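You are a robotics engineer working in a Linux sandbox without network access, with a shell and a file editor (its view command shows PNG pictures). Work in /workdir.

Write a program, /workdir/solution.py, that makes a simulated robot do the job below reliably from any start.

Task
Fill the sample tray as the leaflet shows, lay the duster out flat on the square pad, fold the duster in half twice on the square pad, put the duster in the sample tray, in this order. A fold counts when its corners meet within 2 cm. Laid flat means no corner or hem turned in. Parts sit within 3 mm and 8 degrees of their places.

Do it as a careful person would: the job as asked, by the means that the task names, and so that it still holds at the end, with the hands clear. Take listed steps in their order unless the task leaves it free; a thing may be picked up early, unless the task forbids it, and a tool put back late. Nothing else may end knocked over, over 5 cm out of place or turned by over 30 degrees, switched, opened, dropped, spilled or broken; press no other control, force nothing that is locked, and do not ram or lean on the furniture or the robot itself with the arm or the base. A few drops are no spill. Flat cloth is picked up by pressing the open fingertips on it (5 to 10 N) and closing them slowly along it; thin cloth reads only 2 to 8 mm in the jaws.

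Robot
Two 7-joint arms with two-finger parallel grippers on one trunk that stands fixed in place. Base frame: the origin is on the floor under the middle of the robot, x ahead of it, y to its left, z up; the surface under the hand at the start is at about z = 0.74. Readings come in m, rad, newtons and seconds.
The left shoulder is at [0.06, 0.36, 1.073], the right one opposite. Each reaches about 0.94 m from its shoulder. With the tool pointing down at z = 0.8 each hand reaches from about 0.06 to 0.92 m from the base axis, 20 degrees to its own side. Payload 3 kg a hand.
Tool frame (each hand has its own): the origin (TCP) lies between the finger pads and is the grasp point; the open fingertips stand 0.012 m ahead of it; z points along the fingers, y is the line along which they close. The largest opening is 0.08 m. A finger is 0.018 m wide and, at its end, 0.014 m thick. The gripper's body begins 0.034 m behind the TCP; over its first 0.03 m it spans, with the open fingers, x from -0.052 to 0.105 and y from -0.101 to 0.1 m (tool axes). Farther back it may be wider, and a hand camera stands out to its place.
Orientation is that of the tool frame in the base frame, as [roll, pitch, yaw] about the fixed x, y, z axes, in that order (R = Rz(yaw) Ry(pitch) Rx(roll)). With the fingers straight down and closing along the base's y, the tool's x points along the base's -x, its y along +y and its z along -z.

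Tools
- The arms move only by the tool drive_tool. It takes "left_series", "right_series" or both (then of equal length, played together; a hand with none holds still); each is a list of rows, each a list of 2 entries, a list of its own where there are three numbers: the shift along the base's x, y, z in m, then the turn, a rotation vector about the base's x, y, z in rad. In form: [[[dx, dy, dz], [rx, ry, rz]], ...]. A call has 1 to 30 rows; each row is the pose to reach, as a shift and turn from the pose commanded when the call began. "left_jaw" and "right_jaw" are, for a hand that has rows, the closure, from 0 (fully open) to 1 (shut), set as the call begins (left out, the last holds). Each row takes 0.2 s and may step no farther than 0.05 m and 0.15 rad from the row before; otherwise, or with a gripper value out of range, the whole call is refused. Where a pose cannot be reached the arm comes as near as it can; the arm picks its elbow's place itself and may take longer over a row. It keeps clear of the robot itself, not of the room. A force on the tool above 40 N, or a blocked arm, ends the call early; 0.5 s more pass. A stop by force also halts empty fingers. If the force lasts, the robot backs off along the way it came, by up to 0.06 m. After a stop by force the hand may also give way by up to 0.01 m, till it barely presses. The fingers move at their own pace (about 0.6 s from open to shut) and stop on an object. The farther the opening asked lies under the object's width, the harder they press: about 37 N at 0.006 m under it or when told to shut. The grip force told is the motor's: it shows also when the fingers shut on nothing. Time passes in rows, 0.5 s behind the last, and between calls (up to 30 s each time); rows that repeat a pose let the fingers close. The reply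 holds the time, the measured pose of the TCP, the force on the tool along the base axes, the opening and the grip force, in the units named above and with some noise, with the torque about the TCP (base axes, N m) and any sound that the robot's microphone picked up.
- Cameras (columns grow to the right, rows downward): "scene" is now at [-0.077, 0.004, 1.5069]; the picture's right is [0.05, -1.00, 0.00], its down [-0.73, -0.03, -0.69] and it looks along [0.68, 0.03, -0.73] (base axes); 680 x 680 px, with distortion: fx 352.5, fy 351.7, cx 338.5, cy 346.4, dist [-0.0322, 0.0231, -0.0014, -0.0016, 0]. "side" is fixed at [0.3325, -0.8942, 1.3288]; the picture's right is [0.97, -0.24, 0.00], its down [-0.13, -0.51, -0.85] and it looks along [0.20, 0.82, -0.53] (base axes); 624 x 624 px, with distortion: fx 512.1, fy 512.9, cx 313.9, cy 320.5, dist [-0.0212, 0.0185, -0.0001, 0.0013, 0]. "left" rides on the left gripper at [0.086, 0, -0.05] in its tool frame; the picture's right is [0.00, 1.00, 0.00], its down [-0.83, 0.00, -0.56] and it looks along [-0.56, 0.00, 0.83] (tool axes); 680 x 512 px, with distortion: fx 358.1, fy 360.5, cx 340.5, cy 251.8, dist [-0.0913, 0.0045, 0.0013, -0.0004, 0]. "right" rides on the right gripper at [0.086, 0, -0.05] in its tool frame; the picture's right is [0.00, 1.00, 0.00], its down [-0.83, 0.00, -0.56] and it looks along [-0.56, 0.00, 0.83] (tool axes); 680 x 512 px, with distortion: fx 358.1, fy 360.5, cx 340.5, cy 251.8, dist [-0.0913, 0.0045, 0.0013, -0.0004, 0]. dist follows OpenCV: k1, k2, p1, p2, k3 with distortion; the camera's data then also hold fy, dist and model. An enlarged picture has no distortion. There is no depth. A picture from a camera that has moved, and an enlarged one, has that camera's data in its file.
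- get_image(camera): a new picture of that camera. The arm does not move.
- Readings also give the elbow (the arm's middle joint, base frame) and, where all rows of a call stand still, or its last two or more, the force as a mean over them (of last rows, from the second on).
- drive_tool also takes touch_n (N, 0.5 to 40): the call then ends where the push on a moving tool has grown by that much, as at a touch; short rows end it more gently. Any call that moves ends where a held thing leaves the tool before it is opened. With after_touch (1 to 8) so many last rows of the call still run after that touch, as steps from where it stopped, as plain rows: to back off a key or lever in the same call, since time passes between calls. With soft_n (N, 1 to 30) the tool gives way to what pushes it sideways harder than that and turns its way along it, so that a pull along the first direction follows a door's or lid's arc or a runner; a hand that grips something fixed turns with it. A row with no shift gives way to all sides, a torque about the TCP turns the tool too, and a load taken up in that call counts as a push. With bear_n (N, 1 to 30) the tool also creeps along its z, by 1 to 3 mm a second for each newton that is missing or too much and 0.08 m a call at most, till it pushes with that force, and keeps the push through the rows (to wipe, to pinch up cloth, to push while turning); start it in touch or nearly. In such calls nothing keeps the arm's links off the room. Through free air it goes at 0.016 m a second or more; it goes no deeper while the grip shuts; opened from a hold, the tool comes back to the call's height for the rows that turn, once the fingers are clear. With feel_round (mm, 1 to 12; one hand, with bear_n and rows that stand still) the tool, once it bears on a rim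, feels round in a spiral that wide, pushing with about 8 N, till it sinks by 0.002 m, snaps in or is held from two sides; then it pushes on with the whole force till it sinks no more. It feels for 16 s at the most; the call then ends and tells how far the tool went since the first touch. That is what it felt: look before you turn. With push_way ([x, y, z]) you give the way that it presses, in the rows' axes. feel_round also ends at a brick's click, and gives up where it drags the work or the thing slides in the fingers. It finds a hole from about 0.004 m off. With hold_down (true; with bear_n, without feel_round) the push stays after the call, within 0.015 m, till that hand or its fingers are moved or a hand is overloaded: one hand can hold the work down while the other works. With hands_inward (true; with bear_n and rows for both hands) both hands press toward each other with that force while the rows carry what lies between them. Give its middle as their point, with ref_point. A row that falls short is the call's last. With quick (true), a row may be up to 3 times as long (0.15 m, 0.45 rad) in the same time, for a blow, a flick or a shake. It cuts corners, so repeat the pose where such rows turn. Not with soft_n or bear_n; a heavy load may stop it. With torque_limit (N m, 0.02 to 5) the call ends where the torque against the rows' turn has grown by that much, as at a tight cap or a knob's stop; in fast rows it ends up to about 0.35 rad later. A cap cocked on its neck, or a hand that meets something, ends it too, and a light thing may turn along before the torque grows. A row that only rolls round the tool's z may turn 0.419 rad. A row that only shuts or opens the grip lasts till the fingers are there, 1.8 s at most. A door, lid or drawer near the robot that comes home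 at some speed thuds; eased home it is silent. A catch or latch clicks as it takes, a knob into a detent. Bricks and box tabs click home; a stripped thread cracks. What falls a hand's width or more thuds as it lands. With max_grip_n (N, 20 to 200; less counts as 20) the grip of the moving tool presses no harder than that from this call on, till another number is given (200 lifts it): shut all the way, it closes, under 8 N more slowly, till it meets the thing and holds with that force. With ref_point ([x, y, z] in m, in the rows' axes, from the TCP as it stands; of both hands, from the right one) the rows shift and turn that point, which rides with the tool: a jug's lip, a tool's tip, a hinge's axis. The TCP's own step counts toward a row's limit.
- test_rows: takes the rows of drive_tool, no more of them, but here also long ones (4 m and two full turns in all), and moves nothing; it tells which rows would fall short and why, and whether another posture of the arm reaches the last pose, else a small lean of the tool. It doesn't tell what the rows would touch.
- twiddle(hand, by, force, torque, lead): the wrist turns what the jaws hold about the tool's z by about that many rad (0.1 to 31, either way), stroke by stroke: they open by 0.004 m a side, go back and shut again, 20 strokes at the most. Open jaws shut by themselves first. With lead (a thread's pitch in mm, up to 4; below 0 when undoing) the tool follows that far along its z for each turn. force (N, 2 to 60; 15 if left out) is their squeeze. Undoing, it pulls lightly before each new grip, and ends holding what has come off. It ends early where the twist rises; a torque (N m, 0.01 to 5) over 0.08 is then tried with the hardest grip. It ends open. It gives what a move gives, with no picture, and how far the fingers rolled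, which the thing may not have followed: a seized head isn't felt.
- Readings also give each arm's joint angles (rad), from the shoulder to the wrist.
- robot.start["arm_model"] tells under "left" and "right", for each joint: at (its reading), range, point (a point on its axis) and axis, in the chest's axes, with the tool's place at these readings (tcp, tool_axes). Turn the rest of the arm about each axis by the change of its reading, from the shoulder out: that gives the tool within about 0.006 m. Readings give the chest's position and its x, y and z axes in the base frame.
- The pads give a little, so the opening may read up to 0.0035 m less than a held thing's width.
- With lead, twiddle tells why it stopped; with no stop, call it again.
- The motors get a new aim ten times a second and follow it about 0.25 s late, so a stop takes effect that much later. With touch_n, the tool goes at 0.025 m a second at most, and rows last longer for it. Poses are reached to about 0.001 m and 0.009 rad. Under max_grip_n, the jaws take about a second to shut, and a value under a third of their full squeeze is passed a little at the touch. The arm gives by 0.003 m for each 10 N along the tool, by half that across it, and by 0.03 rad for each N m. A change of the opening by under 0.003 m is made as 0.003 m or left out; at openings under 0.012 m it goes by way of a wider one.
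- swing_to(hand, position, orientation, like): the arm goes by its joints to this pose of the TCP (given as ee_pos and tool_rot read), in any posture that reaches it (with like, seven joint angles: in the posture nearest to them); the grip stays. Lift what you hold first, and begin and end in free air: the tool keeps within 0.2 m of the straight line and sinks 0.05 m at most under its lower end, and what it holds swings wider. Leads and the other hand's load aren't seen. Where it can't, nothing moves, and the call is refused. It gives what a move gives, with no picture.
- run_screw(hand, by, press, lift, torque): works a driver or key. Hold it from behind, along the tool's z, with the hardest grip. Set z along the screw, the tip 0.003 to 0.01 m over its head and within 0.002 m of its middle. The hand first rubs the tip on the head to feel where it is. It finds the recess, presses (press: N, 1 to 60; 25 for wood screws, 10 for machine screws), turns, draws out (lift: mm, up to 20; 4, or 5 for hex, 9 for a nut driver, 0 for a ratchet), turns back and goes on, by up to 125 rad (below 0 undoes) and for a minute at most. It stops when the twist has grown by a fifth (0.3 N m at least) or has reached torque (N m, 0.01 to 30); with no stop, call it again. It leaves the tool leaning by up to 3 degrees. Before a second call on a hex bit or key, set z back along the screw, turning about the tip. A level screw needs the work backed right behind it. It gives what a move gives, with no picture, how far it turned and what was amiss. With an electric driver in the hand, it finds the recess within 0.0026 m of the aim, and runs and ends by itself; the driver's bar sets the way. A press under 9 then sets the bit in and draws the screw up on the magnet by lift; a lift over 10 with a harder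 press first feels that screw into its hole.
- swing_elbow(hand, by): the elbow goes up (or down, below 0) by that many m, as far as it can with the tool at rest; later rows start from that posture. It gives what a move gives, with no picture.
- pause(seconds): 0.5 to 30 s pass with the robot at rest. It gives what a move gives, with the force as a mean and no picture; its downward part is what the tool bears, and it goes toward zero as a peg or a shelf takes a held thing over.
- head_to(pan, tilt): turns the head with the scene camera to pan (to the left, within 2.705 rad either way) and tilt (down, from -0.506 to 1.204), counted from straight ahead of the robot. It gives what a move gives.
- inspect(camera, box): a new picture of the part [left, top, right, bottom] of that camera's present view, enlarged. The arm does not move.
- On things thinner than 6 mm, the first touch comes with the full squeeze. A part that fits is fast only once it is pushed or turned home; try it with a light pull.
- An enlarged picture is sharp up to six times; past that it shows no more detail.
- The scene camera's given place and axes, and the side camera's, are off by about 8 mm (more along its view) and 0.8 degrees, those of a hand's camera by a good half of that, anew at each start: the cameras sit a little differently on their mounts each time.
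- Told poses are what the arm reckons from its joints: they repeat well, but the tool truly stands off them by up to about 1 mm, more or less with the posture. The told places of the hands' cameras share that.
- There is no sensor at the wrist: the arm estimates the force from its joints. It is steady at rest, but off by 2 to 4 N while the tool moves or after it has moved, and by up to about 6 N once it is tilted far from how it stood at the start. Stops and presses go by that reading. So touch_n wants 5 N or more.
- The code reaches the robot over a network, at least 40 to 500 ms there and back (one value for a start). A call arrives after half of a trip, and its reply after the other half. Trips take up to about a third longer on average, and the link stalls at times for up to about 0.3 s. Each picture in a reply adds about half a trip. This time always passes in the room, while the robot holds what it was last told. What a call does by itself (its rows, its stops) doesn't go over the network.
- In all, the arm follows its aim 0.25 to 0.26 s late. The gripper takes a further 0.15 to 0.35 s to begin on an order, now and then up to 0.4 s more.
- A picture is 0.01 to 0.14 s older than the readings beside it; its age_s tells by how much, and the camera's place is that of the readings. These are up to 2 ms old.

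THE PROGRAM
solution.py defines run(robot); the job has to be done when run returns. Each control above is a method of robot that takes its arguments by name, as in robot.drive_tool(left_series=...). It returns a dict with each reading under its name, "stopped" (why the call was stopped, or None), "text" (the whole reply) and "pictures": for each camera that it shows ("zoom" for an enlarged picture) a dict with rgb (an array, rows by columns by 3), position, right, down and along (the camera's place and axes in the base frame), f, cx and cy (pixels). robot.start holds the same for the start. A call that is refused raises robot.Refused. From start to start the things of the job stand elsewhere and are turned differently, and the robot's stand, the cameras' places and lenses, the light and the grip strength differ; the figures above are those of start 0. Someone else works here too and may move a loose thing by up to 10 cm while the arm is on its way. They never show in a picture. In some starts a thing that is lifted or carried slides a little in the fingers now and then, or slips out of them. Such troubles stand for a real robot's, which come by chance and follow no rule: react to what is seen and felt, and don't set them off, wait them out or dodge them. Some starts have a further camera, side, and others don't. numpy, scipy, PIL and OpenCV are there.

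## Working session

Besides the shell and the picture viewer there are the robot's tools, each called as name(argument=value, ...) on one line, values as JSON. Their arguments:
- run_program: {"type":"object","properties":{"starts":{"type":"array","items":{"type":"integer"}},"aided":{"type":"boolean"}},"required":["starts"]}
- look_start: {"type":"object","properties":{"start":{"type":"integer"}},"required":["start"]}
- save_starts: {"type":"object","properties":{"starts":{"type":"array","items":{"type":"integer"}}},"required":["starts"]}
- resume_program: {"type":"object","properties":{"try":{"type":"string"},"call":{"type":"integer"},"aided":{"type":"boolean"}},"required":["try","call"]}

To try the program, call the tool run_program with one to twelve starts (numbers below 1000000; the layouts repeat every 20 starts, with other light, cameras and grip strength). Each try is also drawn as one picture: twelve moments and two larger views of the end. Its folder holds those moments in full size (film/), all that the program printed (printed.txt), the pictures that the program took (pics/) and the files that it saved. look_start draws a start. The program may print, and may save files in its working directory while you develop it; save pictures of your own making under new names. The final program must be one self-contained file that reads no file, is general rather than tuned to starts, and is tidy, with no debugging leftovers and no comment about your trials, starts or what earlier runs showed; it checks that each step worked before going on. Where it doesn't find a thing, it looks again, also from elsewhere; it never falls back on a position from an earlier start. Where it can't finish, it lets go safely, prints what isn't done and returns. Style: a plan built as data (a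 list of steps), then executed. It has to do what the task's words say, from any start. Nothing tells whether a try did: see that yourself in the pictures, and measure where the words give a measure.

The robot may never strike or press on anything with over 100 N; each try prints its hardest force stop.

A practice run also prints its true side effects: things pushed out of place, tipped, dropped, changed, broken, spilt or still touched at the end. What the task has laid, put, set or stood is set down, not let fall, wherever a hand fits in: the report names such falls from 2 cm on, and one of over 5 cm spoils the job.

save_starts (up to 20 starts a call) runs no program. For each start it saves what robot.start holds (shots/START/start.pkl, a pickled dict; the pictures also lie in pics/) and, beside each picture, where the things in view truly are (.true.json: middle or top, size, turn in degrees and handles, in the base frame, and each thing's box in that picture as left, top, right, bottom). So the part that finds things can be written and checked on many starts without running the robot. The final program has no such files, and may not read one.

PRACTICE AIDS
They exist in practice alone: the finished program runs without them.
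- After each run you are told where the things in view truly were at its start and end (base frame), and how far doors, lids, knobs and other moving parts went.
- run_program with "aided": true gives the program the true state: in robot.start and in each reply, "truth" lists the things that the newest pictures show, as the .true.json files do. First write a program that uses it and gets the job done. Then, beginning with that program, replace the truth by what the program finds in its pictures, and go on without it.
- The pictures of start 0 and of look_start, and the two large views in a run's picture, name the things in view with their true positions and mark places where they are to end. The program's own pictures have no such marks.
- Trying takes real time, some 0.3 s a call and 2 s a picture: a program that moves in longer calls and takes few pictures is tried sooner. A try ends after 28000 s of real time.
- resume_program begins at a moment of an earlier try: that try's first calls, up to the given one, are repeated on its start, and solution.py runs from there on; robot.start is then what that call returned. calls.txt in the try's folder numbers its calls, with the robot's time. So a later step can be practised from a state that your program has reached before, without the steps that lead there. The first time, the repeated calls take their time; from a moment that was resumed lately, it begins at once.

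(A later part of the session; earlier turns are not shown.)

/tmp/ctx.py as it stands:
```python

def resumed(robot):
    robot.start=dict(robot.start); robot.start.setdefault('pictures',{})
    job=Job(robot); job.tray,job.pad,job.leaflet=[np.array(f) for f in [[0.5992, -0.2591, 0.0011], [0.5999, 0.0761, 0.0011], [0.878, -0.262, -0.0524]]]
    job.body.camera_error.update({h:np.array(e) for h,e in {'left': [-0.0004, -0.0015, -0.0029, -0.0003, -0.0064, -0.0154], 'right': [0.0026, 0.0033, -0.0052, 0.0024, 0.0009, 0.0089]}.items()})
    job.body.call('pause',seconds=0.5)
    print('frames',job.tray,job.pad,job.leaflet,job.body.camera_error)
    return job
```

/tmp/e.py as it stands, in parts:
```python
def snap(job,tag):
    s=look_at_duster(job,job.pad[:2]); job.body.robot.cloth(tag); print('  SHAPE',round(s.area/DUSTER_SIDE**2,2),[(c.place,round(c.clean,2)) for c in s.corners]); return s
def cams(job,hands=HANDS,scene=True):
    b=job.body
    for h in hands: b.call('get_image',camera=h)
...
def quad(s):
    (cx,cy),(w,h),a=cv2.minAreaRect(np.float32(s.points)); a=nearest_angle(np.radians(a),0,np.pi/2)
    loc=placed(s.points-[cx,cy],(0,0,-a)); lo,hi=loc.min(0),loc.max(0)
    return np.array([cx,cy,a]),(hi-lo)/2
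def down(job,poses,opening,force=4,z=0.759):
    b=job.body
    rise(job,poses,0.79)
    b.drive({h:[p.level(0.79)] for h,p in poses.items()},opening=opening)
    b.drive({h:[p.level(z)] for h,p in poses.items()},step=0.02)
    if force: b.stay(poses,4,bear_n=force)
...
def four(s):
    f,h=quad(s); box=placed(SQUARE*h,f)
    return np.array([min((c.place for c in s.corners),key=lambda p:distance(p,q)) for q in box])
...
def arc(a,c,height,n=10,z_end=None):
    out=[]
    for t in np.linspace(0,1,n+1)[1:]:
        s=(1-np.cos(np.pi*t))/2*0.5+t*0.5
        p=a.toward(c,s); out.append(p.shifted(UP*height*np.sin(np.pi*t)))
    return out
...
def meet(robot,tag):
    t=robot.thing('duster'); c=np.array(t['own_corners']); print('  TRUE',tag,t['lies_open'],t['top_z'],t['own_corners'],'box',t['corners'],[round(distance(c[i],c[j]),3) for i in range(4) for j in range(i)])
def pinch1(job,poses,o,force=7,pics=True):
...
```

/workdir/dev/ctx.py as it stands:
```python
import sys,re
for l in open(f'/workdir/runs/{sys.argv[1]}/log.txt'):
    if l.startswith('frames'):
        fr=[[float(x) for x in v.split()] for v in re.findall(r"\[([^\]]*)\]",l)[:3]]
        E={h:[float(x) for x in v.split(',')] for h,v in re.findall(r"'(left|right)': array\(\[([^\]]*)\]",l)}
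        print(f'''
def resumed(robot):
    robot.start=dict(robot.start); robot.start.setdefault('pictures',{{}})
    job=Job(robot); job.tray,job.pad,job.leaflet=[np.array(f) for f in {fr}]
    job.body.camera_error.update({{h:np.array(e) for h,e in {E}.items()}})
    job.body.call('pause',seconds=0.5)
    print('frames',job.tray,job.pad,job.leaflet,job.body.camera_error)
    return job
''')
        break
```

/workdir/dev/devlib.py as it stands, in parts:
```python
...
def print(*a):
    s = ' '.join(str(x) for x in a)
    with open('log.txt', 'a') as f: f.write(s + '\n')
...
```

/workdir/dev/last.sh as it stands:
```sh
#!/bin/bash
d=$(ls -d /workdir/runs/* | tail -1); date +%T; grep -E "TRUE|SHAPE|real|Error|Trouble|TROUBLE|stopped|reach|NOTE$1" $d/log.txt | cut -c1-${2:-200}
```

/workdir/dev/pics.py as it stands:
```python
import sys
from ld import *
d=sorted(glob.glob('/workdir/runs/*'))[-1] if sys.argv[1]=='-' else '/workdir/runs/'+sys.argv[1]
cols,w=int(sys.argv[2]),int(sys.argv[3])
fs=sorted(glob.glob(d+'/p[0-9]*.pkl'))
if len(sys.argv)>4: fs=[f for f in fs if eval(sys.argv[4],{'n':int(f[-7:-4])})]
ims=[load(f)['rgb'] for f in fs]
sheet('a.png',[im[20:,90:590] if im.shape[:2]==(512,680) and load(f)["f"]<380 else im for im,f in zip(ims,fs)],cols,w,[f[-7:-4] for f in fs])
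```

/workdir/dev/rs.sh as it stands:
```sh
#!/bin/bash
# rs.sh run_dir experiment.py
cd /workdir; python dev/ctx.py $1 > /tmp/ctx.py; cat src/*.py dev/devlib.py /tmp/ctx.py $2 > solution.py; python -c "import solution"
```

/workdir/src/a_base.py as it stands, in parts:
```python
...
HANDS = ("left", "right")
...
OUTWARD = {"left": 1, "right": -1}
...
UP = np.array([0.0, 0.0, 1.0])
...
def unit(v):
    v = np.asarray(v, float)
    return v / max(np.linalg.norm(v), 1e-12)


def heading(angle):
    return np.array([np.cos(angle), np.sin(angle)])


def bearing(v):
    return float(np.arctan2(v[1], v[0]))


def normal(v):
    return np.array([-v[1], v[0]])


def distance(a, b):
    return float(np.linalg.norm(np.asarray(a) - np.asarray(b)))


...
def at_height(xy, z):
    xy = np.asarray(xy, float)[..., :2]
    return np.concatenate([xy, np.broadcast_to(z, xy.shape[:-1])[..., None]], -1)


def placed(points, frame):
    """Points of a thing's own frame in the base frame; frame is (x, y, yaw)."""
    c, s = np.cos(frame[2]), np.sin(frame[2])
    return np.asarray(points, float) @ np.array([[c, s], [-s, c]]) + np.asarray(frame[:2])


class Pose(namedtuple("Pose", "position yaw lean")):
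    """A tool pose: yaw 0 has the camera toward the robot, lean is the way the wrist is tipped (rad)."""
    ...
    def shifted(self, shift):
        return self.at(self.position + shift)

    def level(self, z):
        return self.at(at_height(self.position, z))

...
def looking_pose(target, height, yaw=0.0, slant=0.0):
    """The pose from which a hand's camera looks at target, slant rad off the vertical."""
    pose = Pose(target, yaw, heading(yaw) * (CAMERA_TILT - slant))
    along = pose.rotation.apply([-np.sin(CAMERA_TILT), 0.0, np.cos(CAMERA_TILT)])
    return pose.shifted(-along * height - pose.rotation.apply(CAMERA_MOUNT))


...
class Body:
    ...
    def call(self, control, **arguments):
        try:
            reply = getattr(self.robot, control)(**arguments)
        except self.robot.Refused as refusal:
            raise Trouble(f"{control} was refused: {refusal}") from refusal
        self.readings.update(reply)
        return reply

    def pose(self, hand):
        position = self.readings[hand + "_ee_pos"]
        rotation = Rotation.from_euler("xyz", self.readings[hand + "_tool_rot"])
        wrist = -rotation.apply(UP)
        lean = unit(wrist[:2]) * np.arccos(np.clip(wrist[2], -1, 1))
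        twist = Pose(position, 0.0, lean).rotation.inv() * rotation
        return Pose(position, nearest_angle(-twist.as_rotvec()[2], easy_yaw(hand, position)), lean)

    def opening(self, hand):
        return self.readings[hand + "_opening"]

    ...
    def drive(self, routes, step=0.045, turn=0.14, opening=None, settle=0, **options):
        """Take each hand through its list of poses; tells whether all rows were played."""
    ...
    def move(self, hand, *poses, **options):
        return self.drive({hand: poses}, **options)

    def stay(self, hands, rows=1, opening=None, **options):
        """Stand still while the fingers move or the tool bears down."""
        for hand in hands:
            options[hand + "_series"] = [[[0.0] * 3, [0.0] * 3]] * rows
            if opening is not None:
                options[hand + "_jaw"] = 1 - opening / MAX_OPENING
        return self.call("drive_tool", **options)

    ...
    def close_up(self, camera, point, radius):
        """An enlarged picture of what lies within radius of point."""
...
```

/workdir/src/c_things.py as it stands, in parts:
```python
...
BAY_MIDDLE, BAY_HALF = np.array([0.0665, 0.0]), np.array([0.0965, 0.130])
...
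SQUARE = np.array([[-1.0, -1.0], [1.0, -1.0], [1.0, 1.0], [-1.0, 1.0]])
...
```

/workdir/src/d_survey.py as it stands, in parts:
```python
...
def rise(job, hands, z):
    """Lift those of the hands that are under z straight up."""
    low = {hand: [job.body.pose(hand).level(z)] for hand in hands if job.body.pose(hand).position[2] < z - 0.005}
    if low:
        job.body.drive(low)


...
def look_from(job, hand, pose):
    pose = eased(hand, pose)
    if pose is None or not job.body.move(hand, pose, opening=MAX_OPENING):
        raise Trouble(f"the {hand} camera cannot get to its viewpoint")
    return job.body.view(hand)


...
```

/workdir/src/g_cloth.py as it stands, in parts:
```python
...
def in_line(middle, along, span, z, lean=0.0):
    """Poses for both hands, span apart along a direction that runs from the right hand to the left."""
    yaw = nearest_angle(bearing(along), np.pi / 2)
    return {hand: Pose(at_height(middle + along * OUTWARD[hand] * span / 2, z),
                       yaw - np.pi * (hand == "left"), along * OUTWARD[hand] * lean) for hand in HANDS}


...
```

```bash
cd /workdir; dev/last.sh "|jaw': 1" 330 | grep -v SHAPE | sed 's/box.*\]\] / /'; cd dev; python pics.py - 6 320 "n>4"
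```

```text
19:44:36
  TRUE start open 0.49 top 0.759 [[0.719, -0.065, 0.743], [0.706, 0.197, 0.743], [0.682, 0.205, 0.758], [0.725, -0.058, 0.747]] d01,12,23,30,02,13 [0.262, 0.029, 0.267, 0.01, 0.273, 0.256]
   [4] t=290.4 drive_tool {'left_jaw': 1.0, 'right_jaw': 1.0} Lx27 [0.7169, 0.1887, 0.7896] F[-0.3, -0.3, 0.2] o=0.0/17.3 Rx27 [0.7374, -0.0438, 0.7891] F[-0.1, -0.5, -2.4] o=0.0/20.2 stops so far: 1
  TRUE brushed 0.49 0.76 [[0.746, -0.06, 0.743], [0.708, 0.2, 0.743], [0.716, 0.207, 0.755], [0.75, -0.055, 0.743]]  [0.263, 0.269, 0.016, 0.006, 0.258, 0.264]
  TRUE a open 0.49 top 0.76 [[0.746, -0.06, 0.743], [0.708, 0.2, 0.743], [0.716, 0.207, 0.755], [0.75, -0.055, 0.743]] d01,12,23,30,02,13 [0.263, 0.016, 0.264, 0.006, 0.269, 0.258]
NOTE [0.673  0.0635 0.1417] [0.0673 0.1378]
  TRUE turned 0.5 0.757 [[0.466, -0.03, 0.743], [0.731, -0.028, 0.743], [0.736, -0.035, 0.754], [0.47, -0.035, 0.744]]  [0.265, 0.27, 0.014, 0.006, 0.261, 0.266]
  TRUE b open 0.5 top 0.758 [[0.465, -0.029, 0.743], [0.731, -0.028, 0.743], [0.736, -0.036, 0.755], [0.469, -0.033, 0.743]] d01,12,23,30,02,13 [0.266, 0.015, 0.267, 0.006, 0.271, 0.262]
   [21] t=324.4 drive_tool {'bear_n': 7, 'left_jaw': 1.0, 'right_jaw': 1.0} Lx2 [0.4902, 0.0772, 0.7588] F[-1.2, 0.2, 7.2] o=0.0039/8.7 Rx2 [0.4905, -0.0181, 0.7592] F[0.5, -0.5, 7.0] o=0.0024/26.0 stops so far: 1
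   [22] t=325.8 drive_tool {'left_jaw': 1.0, 'right_jaw': 1.0} Lx3 [0.4902, 0.0772, 0.7672] F[0.0, -1.3, -0.1] o=0.0022/3.7 Rx3 [0.4895, -0.0178, 0.7664] F[-0.2, -0.3, -1.2] o=0.0022/25.9 stops so far: 1
  TRUE pinched2 0.47 0.762 [[0.46, -0.025, 0.743], [0.721, -0.023, 0.743], [0.719, -0.038, 0.752], [0.482, -0.026, 0.745]]  [0.261, 0.259, 0.018, 0.022, 0.239, 0.237]
  TRUE placed2 0.23 0.773 [[0.616, 0.027, 0.76], [0.723, -0.023, 0.743], [0.722, -0.036, 0.757], [0.694, -0.027, 0.753]]  [0.119, 0.123, 0.019, 0.095, 0.031, 0.03]
  TRUE released2 0.24 0.778 [[0.612, 0.026, 0.759], [0.723, -0.023, 0.743], [0.722, -0.037, 0.755], [0.697, -0.029, 0.769]]  [0.122, 0.127, 0.018, 0.102, 0.037, 0.03]
  TRUE c open 0.24 top 0.778 [[0.612, 0.026, 0.759], [0.723, -0.023, 0.743], [0.722, -0.037, 0.755], [0.697, -0.029, 0.769]] d01,12,23,30,02,13 [0.122, 0.018, 0.03, 0.102, 0.127, 0.037]
real 139.34996700286865
```

View /workdir/view/a.png

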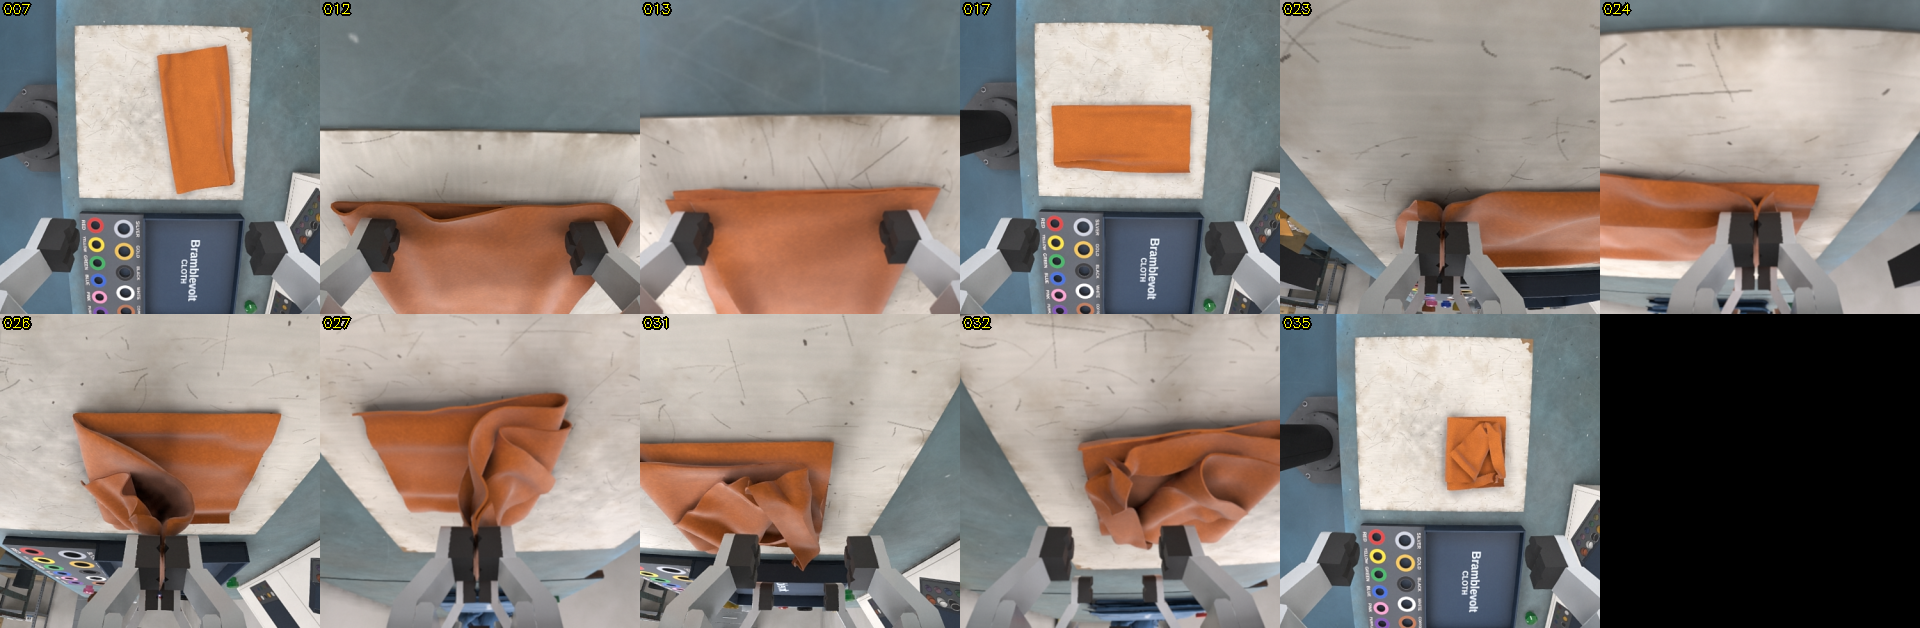

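```bash
cd /workdir; cat > dev/e7.py <<'EOF'
TR=[('right',0,0.040,0.014,7,0),('left',2,0.040,0.014,7,0),('left',3,0.028,0.008,7,0),('right',1,0.045,0.036,12,0)]
@dev
def run(robot):
    job=resumed(robot); b=job.body
    for k,i,o,d,force,lean in TR:
        s=snap(job,'start'); C=four(s)
        X=unit(C[1]-C[0]+C[2]-C[3]); Y=normal(X)
        inw=X*(1 if i in (0,3) else -1)
        if k=='right': b.move('left',b.pose('left').shifted([-0.1,0.15,0]))
        p=Pose(at_height(C[i]+inw*d-Y*OUTWARD[k]*0.012,0.759),bearing(X)-OUTWARD[k]*np.pi/2,Y*OUTWARD[k]*lean)
        pinch1(job,{k:p},o,force,pics=False)
        b.move(k,b.pose(k).shifted(UP*0.012),opening=0.0); b.close_up(k,b.pose(k).position-UP*0.01,0.04)
        print('NOTE',k,i,o,d,force,lean,b.opening(k)); meet(robot,'lifted')
        b.move(k,p.level(0.762)); b.stay([k],2,opening=0.04); rise(job,[k],0.8)
EOF
cat dev/x.py dev/e7.py > /tmp/e.py; dev/rs.sh 007_start8 /tmp/e.py
```

```text
(no output)
```

resume_program(try="022_start8", call=178, aided=true)

```text
start 8: the program ran to its end; ended at 326 s after 10 calls; force stops 0; side effects: st cloth is still touched; picture: runs/023_start8/film.png
truly, at the start (base frame, m): gold sample reflector middle [0.54, -0.456, 0.754], turned 112.0 degrees; white sample reflector middle [0.571, -0.535, 0.754], turned -15.0 degrees; silver sample reflector middle [0.784, -0.476, 0.754], turned -99.0 degrees; brown sample reflector middle [0.46, -0.578, 0.754], turned -107.0 degrees; black sample reflector middle [0.72, -0.457, 0.754], turned 15.0 degrees; blue sample lens middle [0.507, -0.512, 0.751], turned -179.0 degrees; pink sample lens middle [0.472, -0.462, 0.751], turned 83.0 degrees; red sample lens middle [0.664, -0.521, 0.751], turned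 -85.0 degrees; purple sample lens middle [0.657, -0.47, 0.751], turned 98.0 degrees; yellow sample lens middle [0.811, -0.596, 0.751], turned 148.0 degrees; green sample lens middle [0.809, -0.351, 0.751], turned -125.0 degrees; duster middle [0.607, 0.392, 0.755], its own corners [[0.565, 0.457, 0.741], [0.535, 0.386, 0.741], [0.658, 0.295, 0.742], [0.633, 0.411, 0.758]], 37% lying open; square pad top [0.6, 0.075, 0.742], turned -90.0 degrees; sample tray top [0.667, -0.26, 0.745], turned -90.0 degrees; sample tray middle [0.6, -0.26, 0.754], turned -90.0 degrees
truly, at the end (base frame, m): gold sample reflector middle [0.54, -0.456, 0.754], turned 112.0 degrees; white sample reflector middle [0.571, -0.535, 0.754], turned -15.0 degrees; silver sample reflector middle [0.784, -0.476, 0.754], turned -99.0 degrees; brown sample reflector middle [0.46, -0.578, 0.754], turned -107.0 degrees; black sample reflector middle [0.72, -0.457, 0.754], turned 15.0 degrees; blue sample lens middle [0.507, -0.512, 0.751], turned -179.0 degrees; pink sample lens middle [0.472, -0.462, 0.751], turned 83.0 degrees; red sample lens middle [0.664, -0.521, 0.751], turned -85.0 degrees; purple sample lens middle [0.657, -0.47, 0.751], turned 98.0 degrees; yellow sample lens middle [0.811, -0.596, 0.751], turned 148.0 degrees; green sample lens middle [0.809, -0.351, 0.751], turned -125.0 degrees; duster middle [0.587, 0.023, 0.747], its own corners [[0.456, -0.029, 0.745], [0.717, -0.032, 0.743], [0.721, -0.043, 0.753], [0.477, -0.031, 0.766]], 49% lying open; square pad top [0.6, 0.075, 0.742], turned -90.0 degrees; sample tray top [0.667, -0.26, 0.745], turned -90.0 degrees; sample tray middle [0.6, -0.26, 0.754], turned -90.0 degrees
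EXC                                      ~~~~~~~~~~^^^^^^^^^^^^^^^^^^^^^^^^^^^^^^^^^^^
  File "solution.py", line 273, in close_up
    now = self.camera(camera)
  File "solution.py", line 262, in camera
    picture = dict(self.pictures[camera])
                   ~~~~~~~~~~~~~^^^^^^^^
KeyError: 'right'
```

```bash
cd /workdir; dev/last.sh "" 330 | grep -v -E "SHAPE|start" | sed 's/box.*\]\] / /'; cd dev; python pics.py - 4 400 "n>4"
```

```text
19:47:30
KeyError: 'right'
real 28.56647539138794Traceback (most recent call last):
  File "/workdir/dev/pics.py", line 8, in <module>
    sheet('a.png',[im[20:,90:590] if im.shape[:2]==(512,680) and load(f)["f"]<380 else im for im,f in zip(ims,fs)],cols,w,[f[-7:-4] for f in fs])
    ~~~~~^^^^^^^^^^^^^^^^^^^^^^^^^^^^^^^^^^^^^^^^^^^^^^^^^^^^^^^^^^^^^^^^^^^^^^^^^^^^^^^^^^^^^^^^^^^^^^^^^^^^^^^^^^^^^^^^^^^^^^^^^^^^^^^^^^^^^^^^
  File "/workdir/dev/ld.py", line 22, in sheet
    h=max(i.shape[0] for i in r); ww=max(i.shape[1] for i in r)
ValueError: max() iterable argument is empty
```

View /workdir/view/a.png

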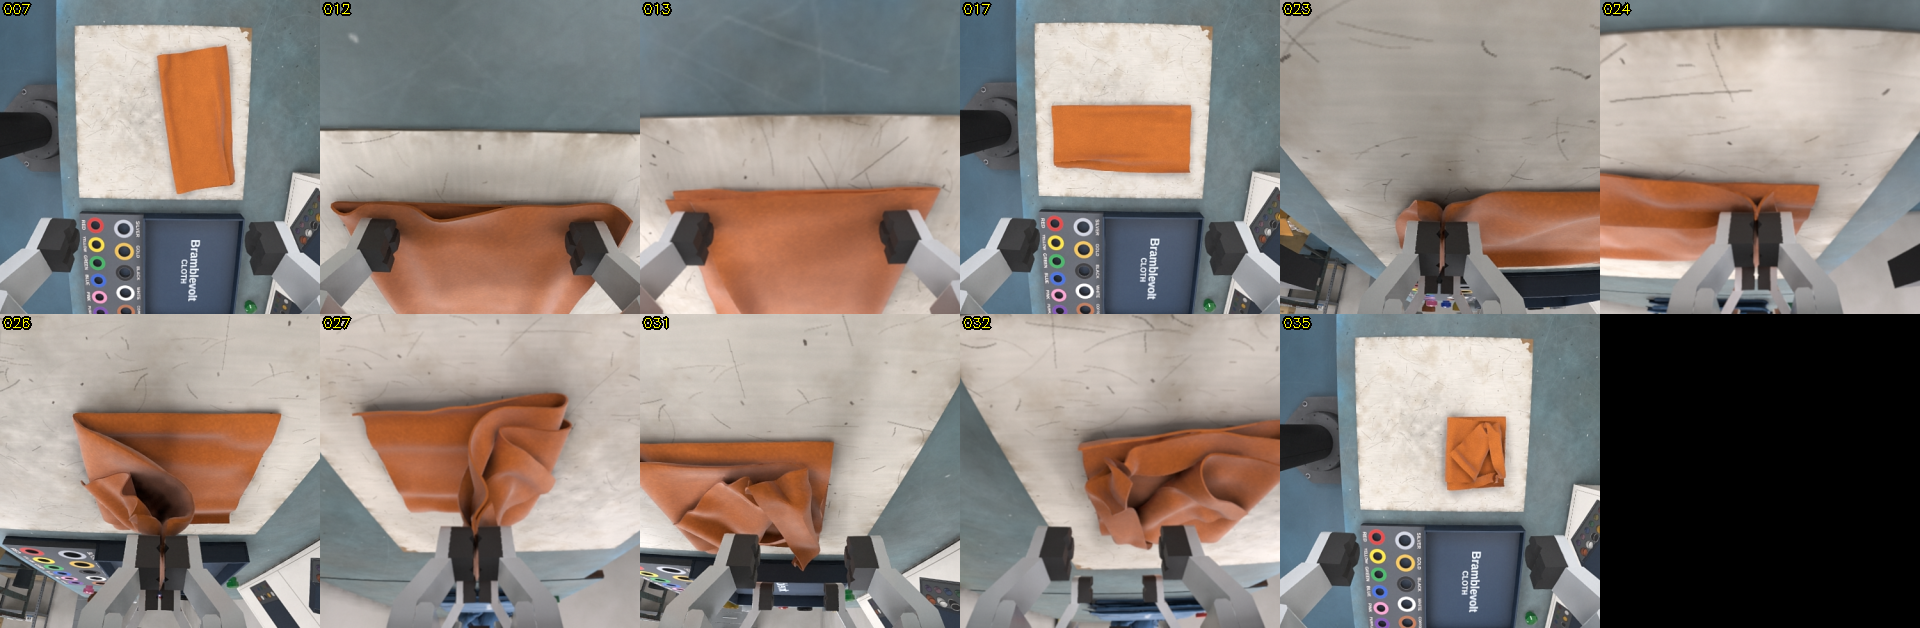

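```bash
cd /workdir; sed -i "s/    job.body.call('pause',seconds=0.5)/    job.body.call('pause',seconds=0.5); [job.body.view(h) for h in HANDS if h not in job.body.pictures]/" dev/ctx.py
cat > dev/e7.py <<'EOF'
TR=[('right',0,0.040,0.014,22,0,0),('left',2,0.040,0.014,7,0,0.06),('left',3,0.06,0.045,7,0,0),('right',1,0.045,0.036,20,0,0)]
@dev
def run(robot):
    job=resumed(robot); b=job.body
    for force in (7,22):
        down(job,{'left':Pose([job.pad[0],job.pad[1]+0.1,0.759],-np.pi/2)},0.03,force); print('NOTE bare',force,b.pose('left').position)
    for k,i,o,d,force,lean,tilt in TR:
        s=snap(job,'start'); C=four(s)
        X=unit(C[1]-C[0]+C[2]-C[3]); Y=normal(X)
        inw=X*(1 if i in (0,3) else -1)
        if k=='right': b.move('left',b.pose('left').shifted([-0.1,0.15,0]))
        p=Pose(at_height(C[i]+inw*d-Y*OUTWARD[k]*0.012,0.759),bearing(X)-OUTWARD[k]*np.pi/2,Y*OUTWARD[k]*lean-inw*tilt)
        pinch1(job,{k:p},o,force,pics=False)
        b.move(k,b.pose(k).shifted(UP*0.012),opening=0.0); b.close_up(k,b.pose(k).position-UP*0.01,0.04)
        print('NOTE',k,i,o,d,force,lean,b.opening(k)); meet(robot,'lifted')
        b.move(k,p.level(0.762)); b.stay([k],2,opening=0.04); rise(job,[k],0.8)
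EOF
cat dev/x.py dev/e7.py > /tmp/e.py; dev/rs.sh 007_start8 /tmp/e.py; rm view/a.png
```

```text
(no output)
```

resume_program(try="022_start8", call=178, aided=true)

```text
start 8: the program ran to its end; ended at 399 s after 63 calls; force stops 0; side effects: none; picture: runs/024_start8/film.png
truly, at the start (base frame, m): gold sample reflector middle [0.54, -0.456, 0.754], turned 112.0 degrees; white sample reflector middle [0.571, -0.535, 0.754], turned -15.0 degrees; silver sample reflector middle [0.784, -0.476, 0.754], turned -99.0 degrees; brown sample reflector middle [0.46, -0.578, 0.754], turned -107.0 degrees; black sample reflector middle [0.72, -0.457, 0.754], turned 15.0 degrees; blue sample lens middle [0.507, -0.512, 0.751], turned -179.0 degrees; pink sample lens middle [0.472, -0.462, 0.751], turned 83.0 degrees; red sample lens middle [0.664, -0.521, 0.751], turned -85.0 degrees; purple sample lens middle [0.657, -0.47, 0.751], turned 98.0 degrees; yellow sample lens middle [0.811, -0.596, 0.751], turned 148.0 degrees; green sample lens middle [0.809, -0.351, 0.751], turned -125.0 degrees; duster middle [0.607, 0.392, 0.755], its own corners [[0.565, 0.457, 0.741], [0.535, 0.386, 0.741], [0.658, 0.295, 0.742], [0.633, 0.411, 0.758]], 37% lying open; square pad top [0.6, 0.075, 0.742], turned -90.0 degrees; sample tray top [0.667, -0.26, 0.745], turned -90.0 degrees; sample tray middle [0.6, -0.26, 0.754], turned -90.0 degrees
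truly, at the end (base frame, m): gold sample reflector middle [0.54, -0.456, 0.754], turned 112.0 degrees; white sample reflector middle [0.571, -0.535, 0.754], turned -15.0 degrees; silver sample reflector middle [0.784, -0.476, 0.754], turned -99.0 degrees; brown sample reflector middle [0.46, -0.578, 0.754], turned -107.0 degrees; black sample reflector middle [0.72, -0.457, 0.754], turned 15.0 degrees; blue sample lens middle [0.507, -0.512, 0.751], turned -179.0 degrees; pink sample lens middle [0.472, -0.462, 0.751], turned 83.0 degrees; red sample lens middle [0.664, -0.521, 0.751], turned -85.0 degrees; purple sample lens middle [0.657, -0.47, 0.751], turned 98.0 degrees; yellow sample lens middle [0.811, -0.596, 0.751], turned 148.0 degrees; green sample lens middle [0.809, -0.351, 0.751], turned -125.0 degrees; duster middle [0.594, 0.033, 0.746], its own corners [[0.466, -0.026, 0.743], [0.714, -0.012, 0.743], [0.714, -0.028, 0.748], [0.472, -0.031, 0.743]], 46% lying open; square pad top [0.6, 0.075, 0.742], turned -90.0 degrees; sample tray top [0.667, -0.26, 0.745], turned -90.0 degrees; sample tray middle [0.6, -0.26, 0.754], turned -90.0 degrees; sample tray leaflet middle [0.955, -0.25, 0.873], turned -93.0 degrees
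```

```bash
cd /workdir; dev/last.sh "|bear_n" 230 | grep -v -E "SHAPE|start" | sed 's/box.*//; s/stops so.*//'; cd dev; python pics.py - 4 400 "n>12"
```

```text
19:51:30
   [5] t=318.5 drive_tool {'bear_n': 7} Lx4 [0.6007, 0.1771, 0.7546] F[0.0, 1.3, 6.6] o=0.03/0.0 
NOTE bare 7 [0.6007 0.1771 0.7546]
   [9] t=323.2 drive_tool {'bear_n': 22} Lx4 [0.6005, 0.1761, 0.7546] F[-6.9, 4.0, 22.1] o=0.031/2.4 
NOTE bare 22 [0.6005 0.1761 0.7546]
   [16] t=334.0 drive_tool {'bear_n': 22} Rx4 [0.4802, -0.0203, 0.7568] F[-5.5, -2.2, 21.8] o=0.0385/0.0 
   [17] t=335.5 drive_tool {'bear_n': 22, 'right_jaw': 1.0} Rx2 [0.4838, -0.0194, 0.757] F[1.8, 0.2, 21.8] o=0.0075/26.1 
NOTE right 0 0.04 0.014 22 0 0.0058
  TRUE lifted 0.47 0.775 [[0.477, -0.027, 0.757], [0.718, -0.03, 0.743], [0.722, -0.04, 0.753], [0.477, -0.033, 0.758]] 
   [29] t=350.9 drive_tool {'bear_n': 7} Lx4 [0.7075, 0.0807, 0.7562] F[-1.2, 0.4, 8.0] o=0.0398/0.1 
   [30] t=352.4 drive_tool {'bear_n': 7, 'left_jaw': 1.0} Lx2 [0.7074, 0.0803, 0.7559] F[-1.0, 1.4, 7.8] o=0.0085/25.7 
NOTE left 2 0.04 0.014 7 0 0.0083
  TRUE lifted 0.48 0.776 [[0.465, -0.024, 0.744], [0.729, -0.022, 0.743], [0.732, -0.035, 0.752], [0.468, -0.027, 0.745]] 
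   [42] t=367.4 drive_tool {'bear_n': 7} Lx4 [0.507, 0.0802, 0.7566] F[-1.7, 2.1, 7.7] o=0.06/0.4 
   [43] t=373.3 drive_tool {'bear_n': 7, 'left_jaw': 1.0} Lx2 [0.5074, 0.08, 0.7567] F[1.7, -1.6, 6.2] o=0.0046/5.4 
NOTE left 3 0.06 0.045 7 0 0.0037
  TRUE lifted 0.44 0.785 [[0.449, -0.002, 0.743], [0.712, -0.01, 0.743], [0.715, -0.023, 0.753], [0.452, -0.011, 0.743]] 
   [56] t=390.4 drive_tool {'bear_n': 20} Rx4 [0.6815, -0.0114, 0.7567] F[-8.0, -3.1, 19.4] o=0.0451/0.5 
   [57] t=392.7 drive_tool {'bear_n': 20, 'right_jaw': 1.0} Rx2 [0.6836, -0.0104, 0.757] F[-4.4, -0.5, 20.2] o=0.0089/26.3 
NOTE right 1 0.045 0.036 20 0 0.0061
  TRUE lifted 0.44 0.769 [[0.466, -0.026, 0.743], [0.697, -0.012, 0.743], [0.698, -0.026, 0.747], [0.472, -0.031, 0.743]] 
real 171.6261441707611
```

View /workdir/view/a.png

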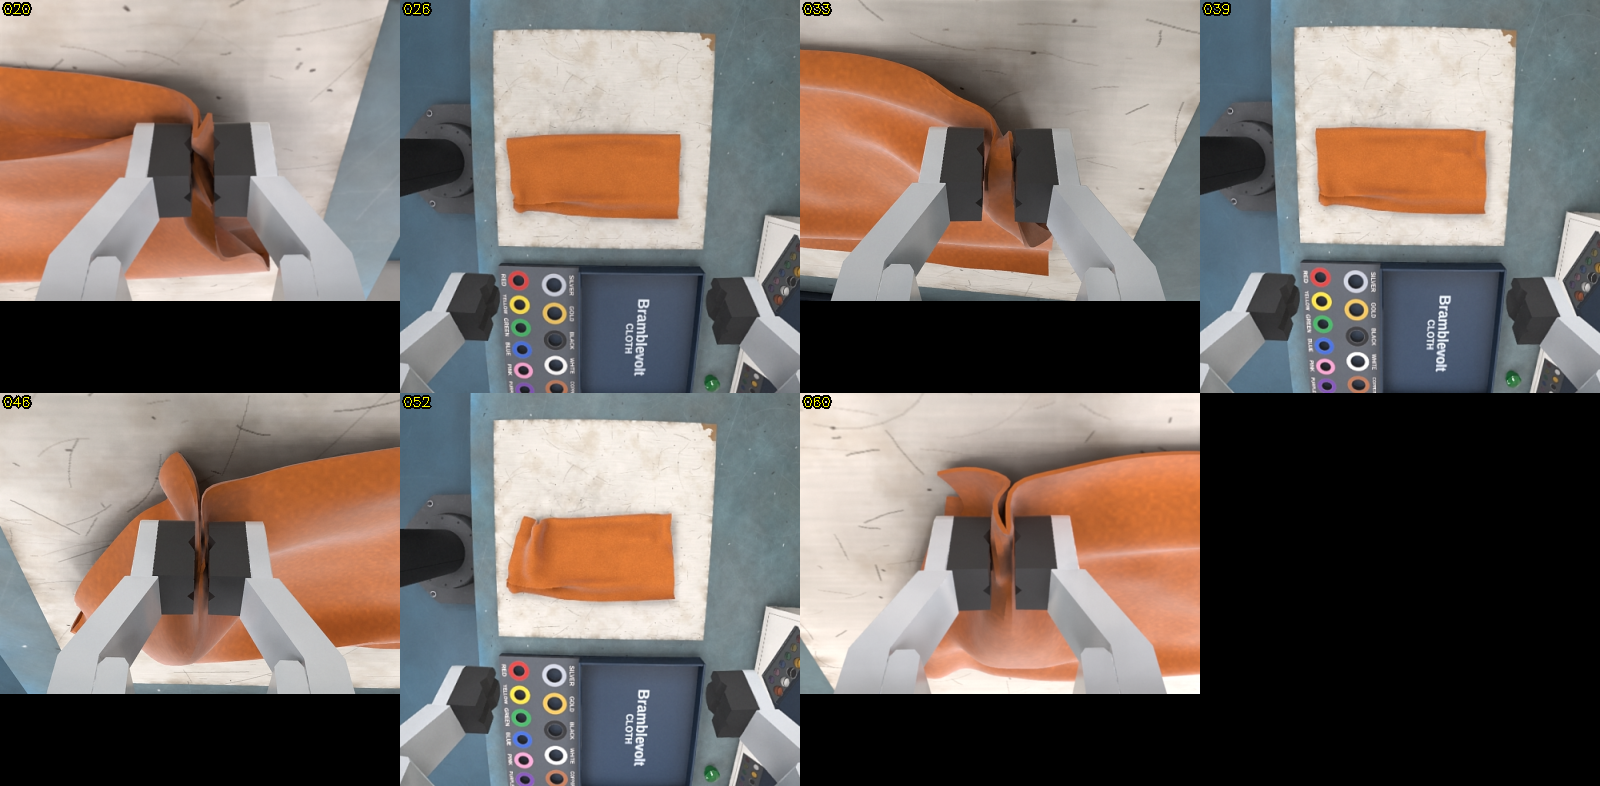

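```bash
cd /workdir; cat > dev/e7.py <<'EOF'
@dev
def run(robot):
    job=resumed(robot); b=job.body
    s=snap(job,'b'); f,h=quad(s); C=placed(SQUARE*h,f); print('NOTE',f,h)
    X=unit(C[1]-C[0]+C[2]-C[3]); Y=normal(X)
    C=four(s)
    span=distance(C[0],C[3])-0.018
    P=in_line((C[0]+C[3])/2+X*0.010,Y,span,0.759,0.25)
    P={k:Pose(p.position,p.yaw,p.lean-X*0.03) for k,p in P.items()}
    pinch1(job,P,0.034,20); meet(robot,'pinched2'); print('NOTE',[b.opening(k) for k in HANDS])
    Q=in_line((C[1]+C[2])/2-X*0.022,Y,span,0.768,0.25)
    A={k:arc(b.pose(k),Q[k],0.07) for k in HANDS}
    b.drive({k:A[k][:7] for k in HANDS},settle=1); cams(job)
    b.drive({k:A[k][7:] for k in HANDS},settle=1); meet(robot,'placed2')
    b.stay(HANDS,2,opening=0.04); rise(job,HANDS,0.80); cams(job); meet(robot,'released2')
    s=snap(job,'c'); b.close_up('left',at_height(s.middle,0.745),0.09)
EOF
cat dev/x.py dev/e7.py > /tmp/e.py; dev/rs.sh 007_start8 /tmp/e.py; rm view/a.png
```

```text
(no output)
```

resume_program(try="022_start8", call=178, aided=true)

```text
start 8: the program ran to its end; ended at 343 s after 23 calls; force stops 0; side effects: none; picture: runs/025_start8/film.png
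truly, at the start (base frame, m): gold sample reflector middle [0.54, -0.456, 0.754], turned 112.0 degrees; white sample reflector middle [0.571, -0.535, 0.754], turned -15.0 degrees; silver sample reflector middle [0.784, -0.476, 0.754], turned -99.0 degrees; brown sample reflector middle [0.46, -0.578, 0.754], turned -107.0 degrees; black sample reflector middle [0.72, -0.457, 0.754], turned 15.0 degrees; blue sample lens middle [0.507, -0.512, 0.751], turned -179.0 degrees; pink sample lens middle [0.472, -0.462, 0.751], turned 83.0 degrees; red sample lens middle [0.664, -0.521, 0.751], turned -85.0 degrees; purple sample lens middle [0.657, -0.47, 0.751], turned 98.0 degrees; yellow sample lens middle [0.811, -0.596, 0.751], turned 148.0 degrees; green sample lens middle [0.809, -0.351, 0.751], turned -125.0 degrees; duster middle [0.607, 0.392, 0.755], its own corners [[0.565, 0.457, 0.741], [0.535, 0.386, 0.741], [0.658, 0.295, 0.742], [0.633, 0.411, 0.758]], 37% lying open; square pad top [0.6, 0.075, 0.742], turned -90.0 degrees; sample tray top [0.667, -0.26, 0.745], turned -90.0 degrees; sample tray middle [0.6, -0.26, 0.754], turned -90.0 degrees
truly, at the end (base frame, m): gold sample reflector middle [0.54, -0.456, 0.754], turned 112.0 degrees; white sample reflector middle [0.571, -0.535, 0.754], turned -15.0 degrees; silver sample reflector middle [0.784, -0.476, 0.754], turned -99.0 degrees; brown sample reflector middle [0.46, -0.578, 0.754], turned -107.0 degrees; black sample reflector middle [0.72, -0.457, 0.754], turned 15.0 degrees; blue sample lens middle [0.507, -0.512, 0.751], turned -179.0 degrees; pink sample lens middle [0.472, -0.462, 0.751], turned 83.0 degrees; red sample lens middle [0.664, -0.521, 0.751], turned -85.0 degrees;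 purple sample lens middle [0.657, -0.47, 0.751], turned 98.0 degrees; yellow sample lens middle [0.811, -0.596, 0.751], turned 148.0 degrees; green sample lens middle [0.809, -0.351, 0.751], turned -125.0 degrees; duster middle [0.669, 0.023, 0.748], its own corners [[0.723, -0.032, 0.76], [0.721, -0.028, 0.743], [0.732, -0.037, 0.753], [0.74, -0.034, 0.748]], 28% lying open; square pad top [0.6, 0.075, 0.742], turned -90.0 degrees; sample tray top [0.667, -0.26, 0.745], turned -90.0 degrees; sample tray middle [0.6, -0.26, 0.754], turned -90.0 degrees
```

```bash
cd /workdir; dev/last.sh "" 330 | grep -v -E "SHAPE|start" | sed 's/box.*\]\] / /; s/stops so.*//'; cd dev; python pics.py - 4 400 "n>6"
```

```text
19:54:07
  TRUE b open 0.5 top 0.758 [[0.465, -0.029, 0.743], [0.731, -0.028, 0.743], [0.736, -0.036, 0.755], [0.469, -0.033, 0.743]] d01,12,23,30,02,13 [0.266, 0.015, 0.267, 0.006, 0.271, 0.262]
NOTE [0.6   0.026 0.02 ] [0.1362 0.0671]
  TRUE pinched2 0.47 0.764 [[0.474, -0.027, 0.745], [0.718, -0.028, 0.743], [0.722, -0.038, 0.754], [0.475, -0.025, 0.757]]  [0.244, 0.248, 0.015, 0.012, 0.243, 0.247]
NOTE [0.0079, 0.0033]
  TRUE placed2 0.25 0.77 [[0.713, -0.031, 0.753], [0.721, -0.028, 0.743], [0.732, -0.042, 0.746], [0.714, -0.03, 0.765]]  [0.013, 0.023, 0.018, 0.012, 0.023, 0.029]
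  TRUE released2 0.28 0.768 [[0.723, -0.032, 0.76], [0.721, -0.028, 0.743], [0.732, -0.037, 0.753], [0.74, -0.034, 0.748]]  [0.018, 0.012, 0.017, 0.021, 0.021, 0.01]
  TRUE c open 0.28 top 0.768 [[0.723, -0.032, 0.76], [0.721, -0.028, 0.743], [0.732, -0.037, 0.753], [0.74, -0.034, 0.748]] d01,12,23,30,02,13 [0.018, 0.017, 0.01, 0.021, 0.012, 0.021]
real 88.25035977363586
```

View /workdir/view/a.png

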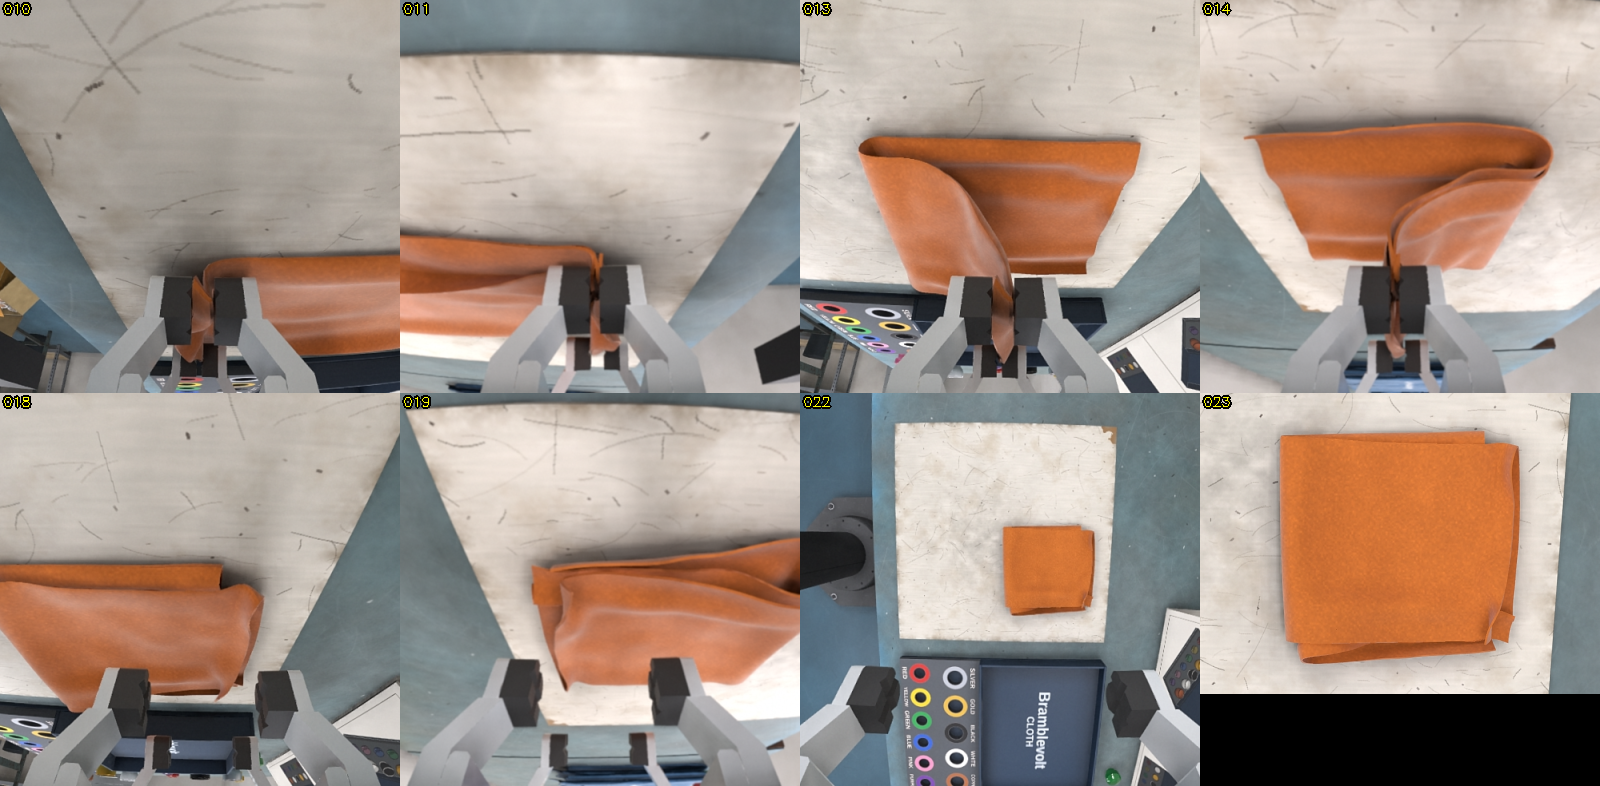

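```bash
cd /workdir; cat > dev/e7.py <<'EOF'
TURN=np.pi/2
@dev
def run(robot):
    job=resumed(robot); b=job.body
    s=snap(job,'b'); f,h=quad(s)
    b.move('left',b.pose('left').shifted([-0.1,0.2,0]))
    p=Pose(at_height(f[:2],0.762),np.pi/2-TURN/2-0.0*np.pi)
    p=Pose(at_height(f[:2],0.762),0.0)
    down(job,{'right':p},0.08,5,0.763); q=b.pose('right')
    b.move('right',Pose(q.position+[-0.02,0,0],q.yaw+TURN-f[2]),bear_n=5); rise(job,['right'],0.85); meet(robot,'turned')
    s=snap(job,'c'); f,h=quad(s); print('NOTE',f,h)
    b.move('left',b.pose('left').shifted([-0.1,0.2,0]))
    X=heading(f[2]); Y=normal(X)
    p=Pose(at_height(placed([0,-h[1]+0.014],f),0.759),f[2],-Y*0.04)
    pinch1(job,{'right':p},0.042,25); print('NOTE',b.opening('right')); meet(robot,'pinched')
    bay=placed(BAY_MIDDLE,job.tray)
    b.move('right',Pose([p.position[0],p.position[1]-0.02,0.805]),step=0.02); cams(job,['right']); b.call('get_image',camera='scene')
    b.move('right',Pose([bay[0],bay[1]+0.10,0.81]),Pose([bay[0],bay[1]+0.03,0.81]),step=0.02); cams(job,['right'])
    b.move('right',Pose([bay[0],bay[1]-0.06,0.775]),Pose([bay[0],bay[1]-0.065,0.767]),step=0.02); cams(job,['right']); meet(robot,'placed')
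    b.stay(['right'],2,opening=0.04); rise(job,['right'],0.85); meet(robot,'released')
    look_from(job,'right',looking_pose(at_height(bay,0.745),0.25,0.0,0.2))
EOF
cat dev/x.py dev/e7.py > /tmp/e.py; dev/rs.sh 007_start8 /tmp/e.py; rm view/a.png; tail -1 runs/025_start8/calls.txt
```

```text
201 342.4 s inspect
```

resume_program(try="025_start8", call=201, aided=true)

```text
start 8: the program ran to its end; ended at 386 s after 32 calls; force stops 0; side effects: none; picture: runs/026_start8/film.png
truly, at the start (base frame, m): gold sample reflector middle [0.54, -0.456, 0.754], turned 112.0 degrees; white sample reflector middle [0.571, -0.535, 0.754], turned -15.0 degrees; silver sample reflector middle [0.784, -0.476, 0.754], turned -99.0 degrees; brown sample reflector middle [0.46, -0.578, 0.754], turned -107.0 degrees; black sample reflector middle [0.72, -0.457, 0.754], turned 15.0 degrees; blue sample lens middle [0.507, -0.512, 0.751], turned -179.0 degrees; pink sample lens middle [0.472, -0.462, 0.751], turned 83.0 degrees; red sample lens middle [0.664, -0.521, 0.751], turned -85.0 degrees; purple sample lens middle [0.657, -0.47, 0.751], turned 98.0 degrees; yellow sample lens middle [0.811, -0.596, 0.751], turned 148.0 degrees; green sample lens middle [0.809, -0.351, 0.751], turned -125.0 degrees; duster middle [0.607, 0.392, 0.755], its own corners [[0.565, 0.457, 0.741], [0.535, 0.386, 0.741], [0.658, 0.295, 0.742], [0.633, 0.411, 0.758]], 37% lying open; square pad top [0.6, 0.075, 0.742], turned -90.0 degrees; sample tray top [0.667, -0.26, 0.745], turned -90.0 degrees; sample tray middle [0.6, -0.26, 0.754], turned -90.0 degrees
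truly, at the end (base frame, m): gold sample reflector middle [0.54, -0.456, 0.754], turned 112.0 degrees; white sample reflector middle [0.571, -0.535, 0.754], turned -15.0 degrees; silver sample reflector middle [0.784, -0.476, 0.754], turned -99.0 degrees; brown sample reflector middle [0.46, -0.578, 0.754], turned -107.0 degrees; black sample reflector middle [0.72, -0.457, 0.754], turned 15.0 degrees; blue sample lens middle [0.507, -0.512, 0.751], turned -179.0 degrees; pink sample lens middle [0.472, -0.462, 0.751], turned 83.0 degrees; red sample lens middle [0.664, -0.521, 0.751], turned -85.0 degrees; purple sample lens middle [0.657, -0.47, 0.751], turned 98.0 degrees; yellow sample lens middle [0.811, -0.596, 0.751], turned 148.0 degrees; green sample lens middle [0.809, -0.351, 0.751], turned -125.0 degrees; duster middle [0.662, -0.275, 0.751], its own corners [[0.722, -0.228, 0.763], [0.713, -0.218, 0.746], [0.725, -0.213, 0.756], [0.721, -0.205, 0.751]], 26% lying open; square pad top [0.6, 0.075, 0.742], turned -90.0 degrees; sample tray top [0.667, -0.26, 0.745], turned -90.0 degrees; sample tray middle [0.6, -0.26, 0.754], turned -90.0 degrees; sample tray leaflet middle [0.955, -0.25, 0.873], turned -93.0 degrees
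```

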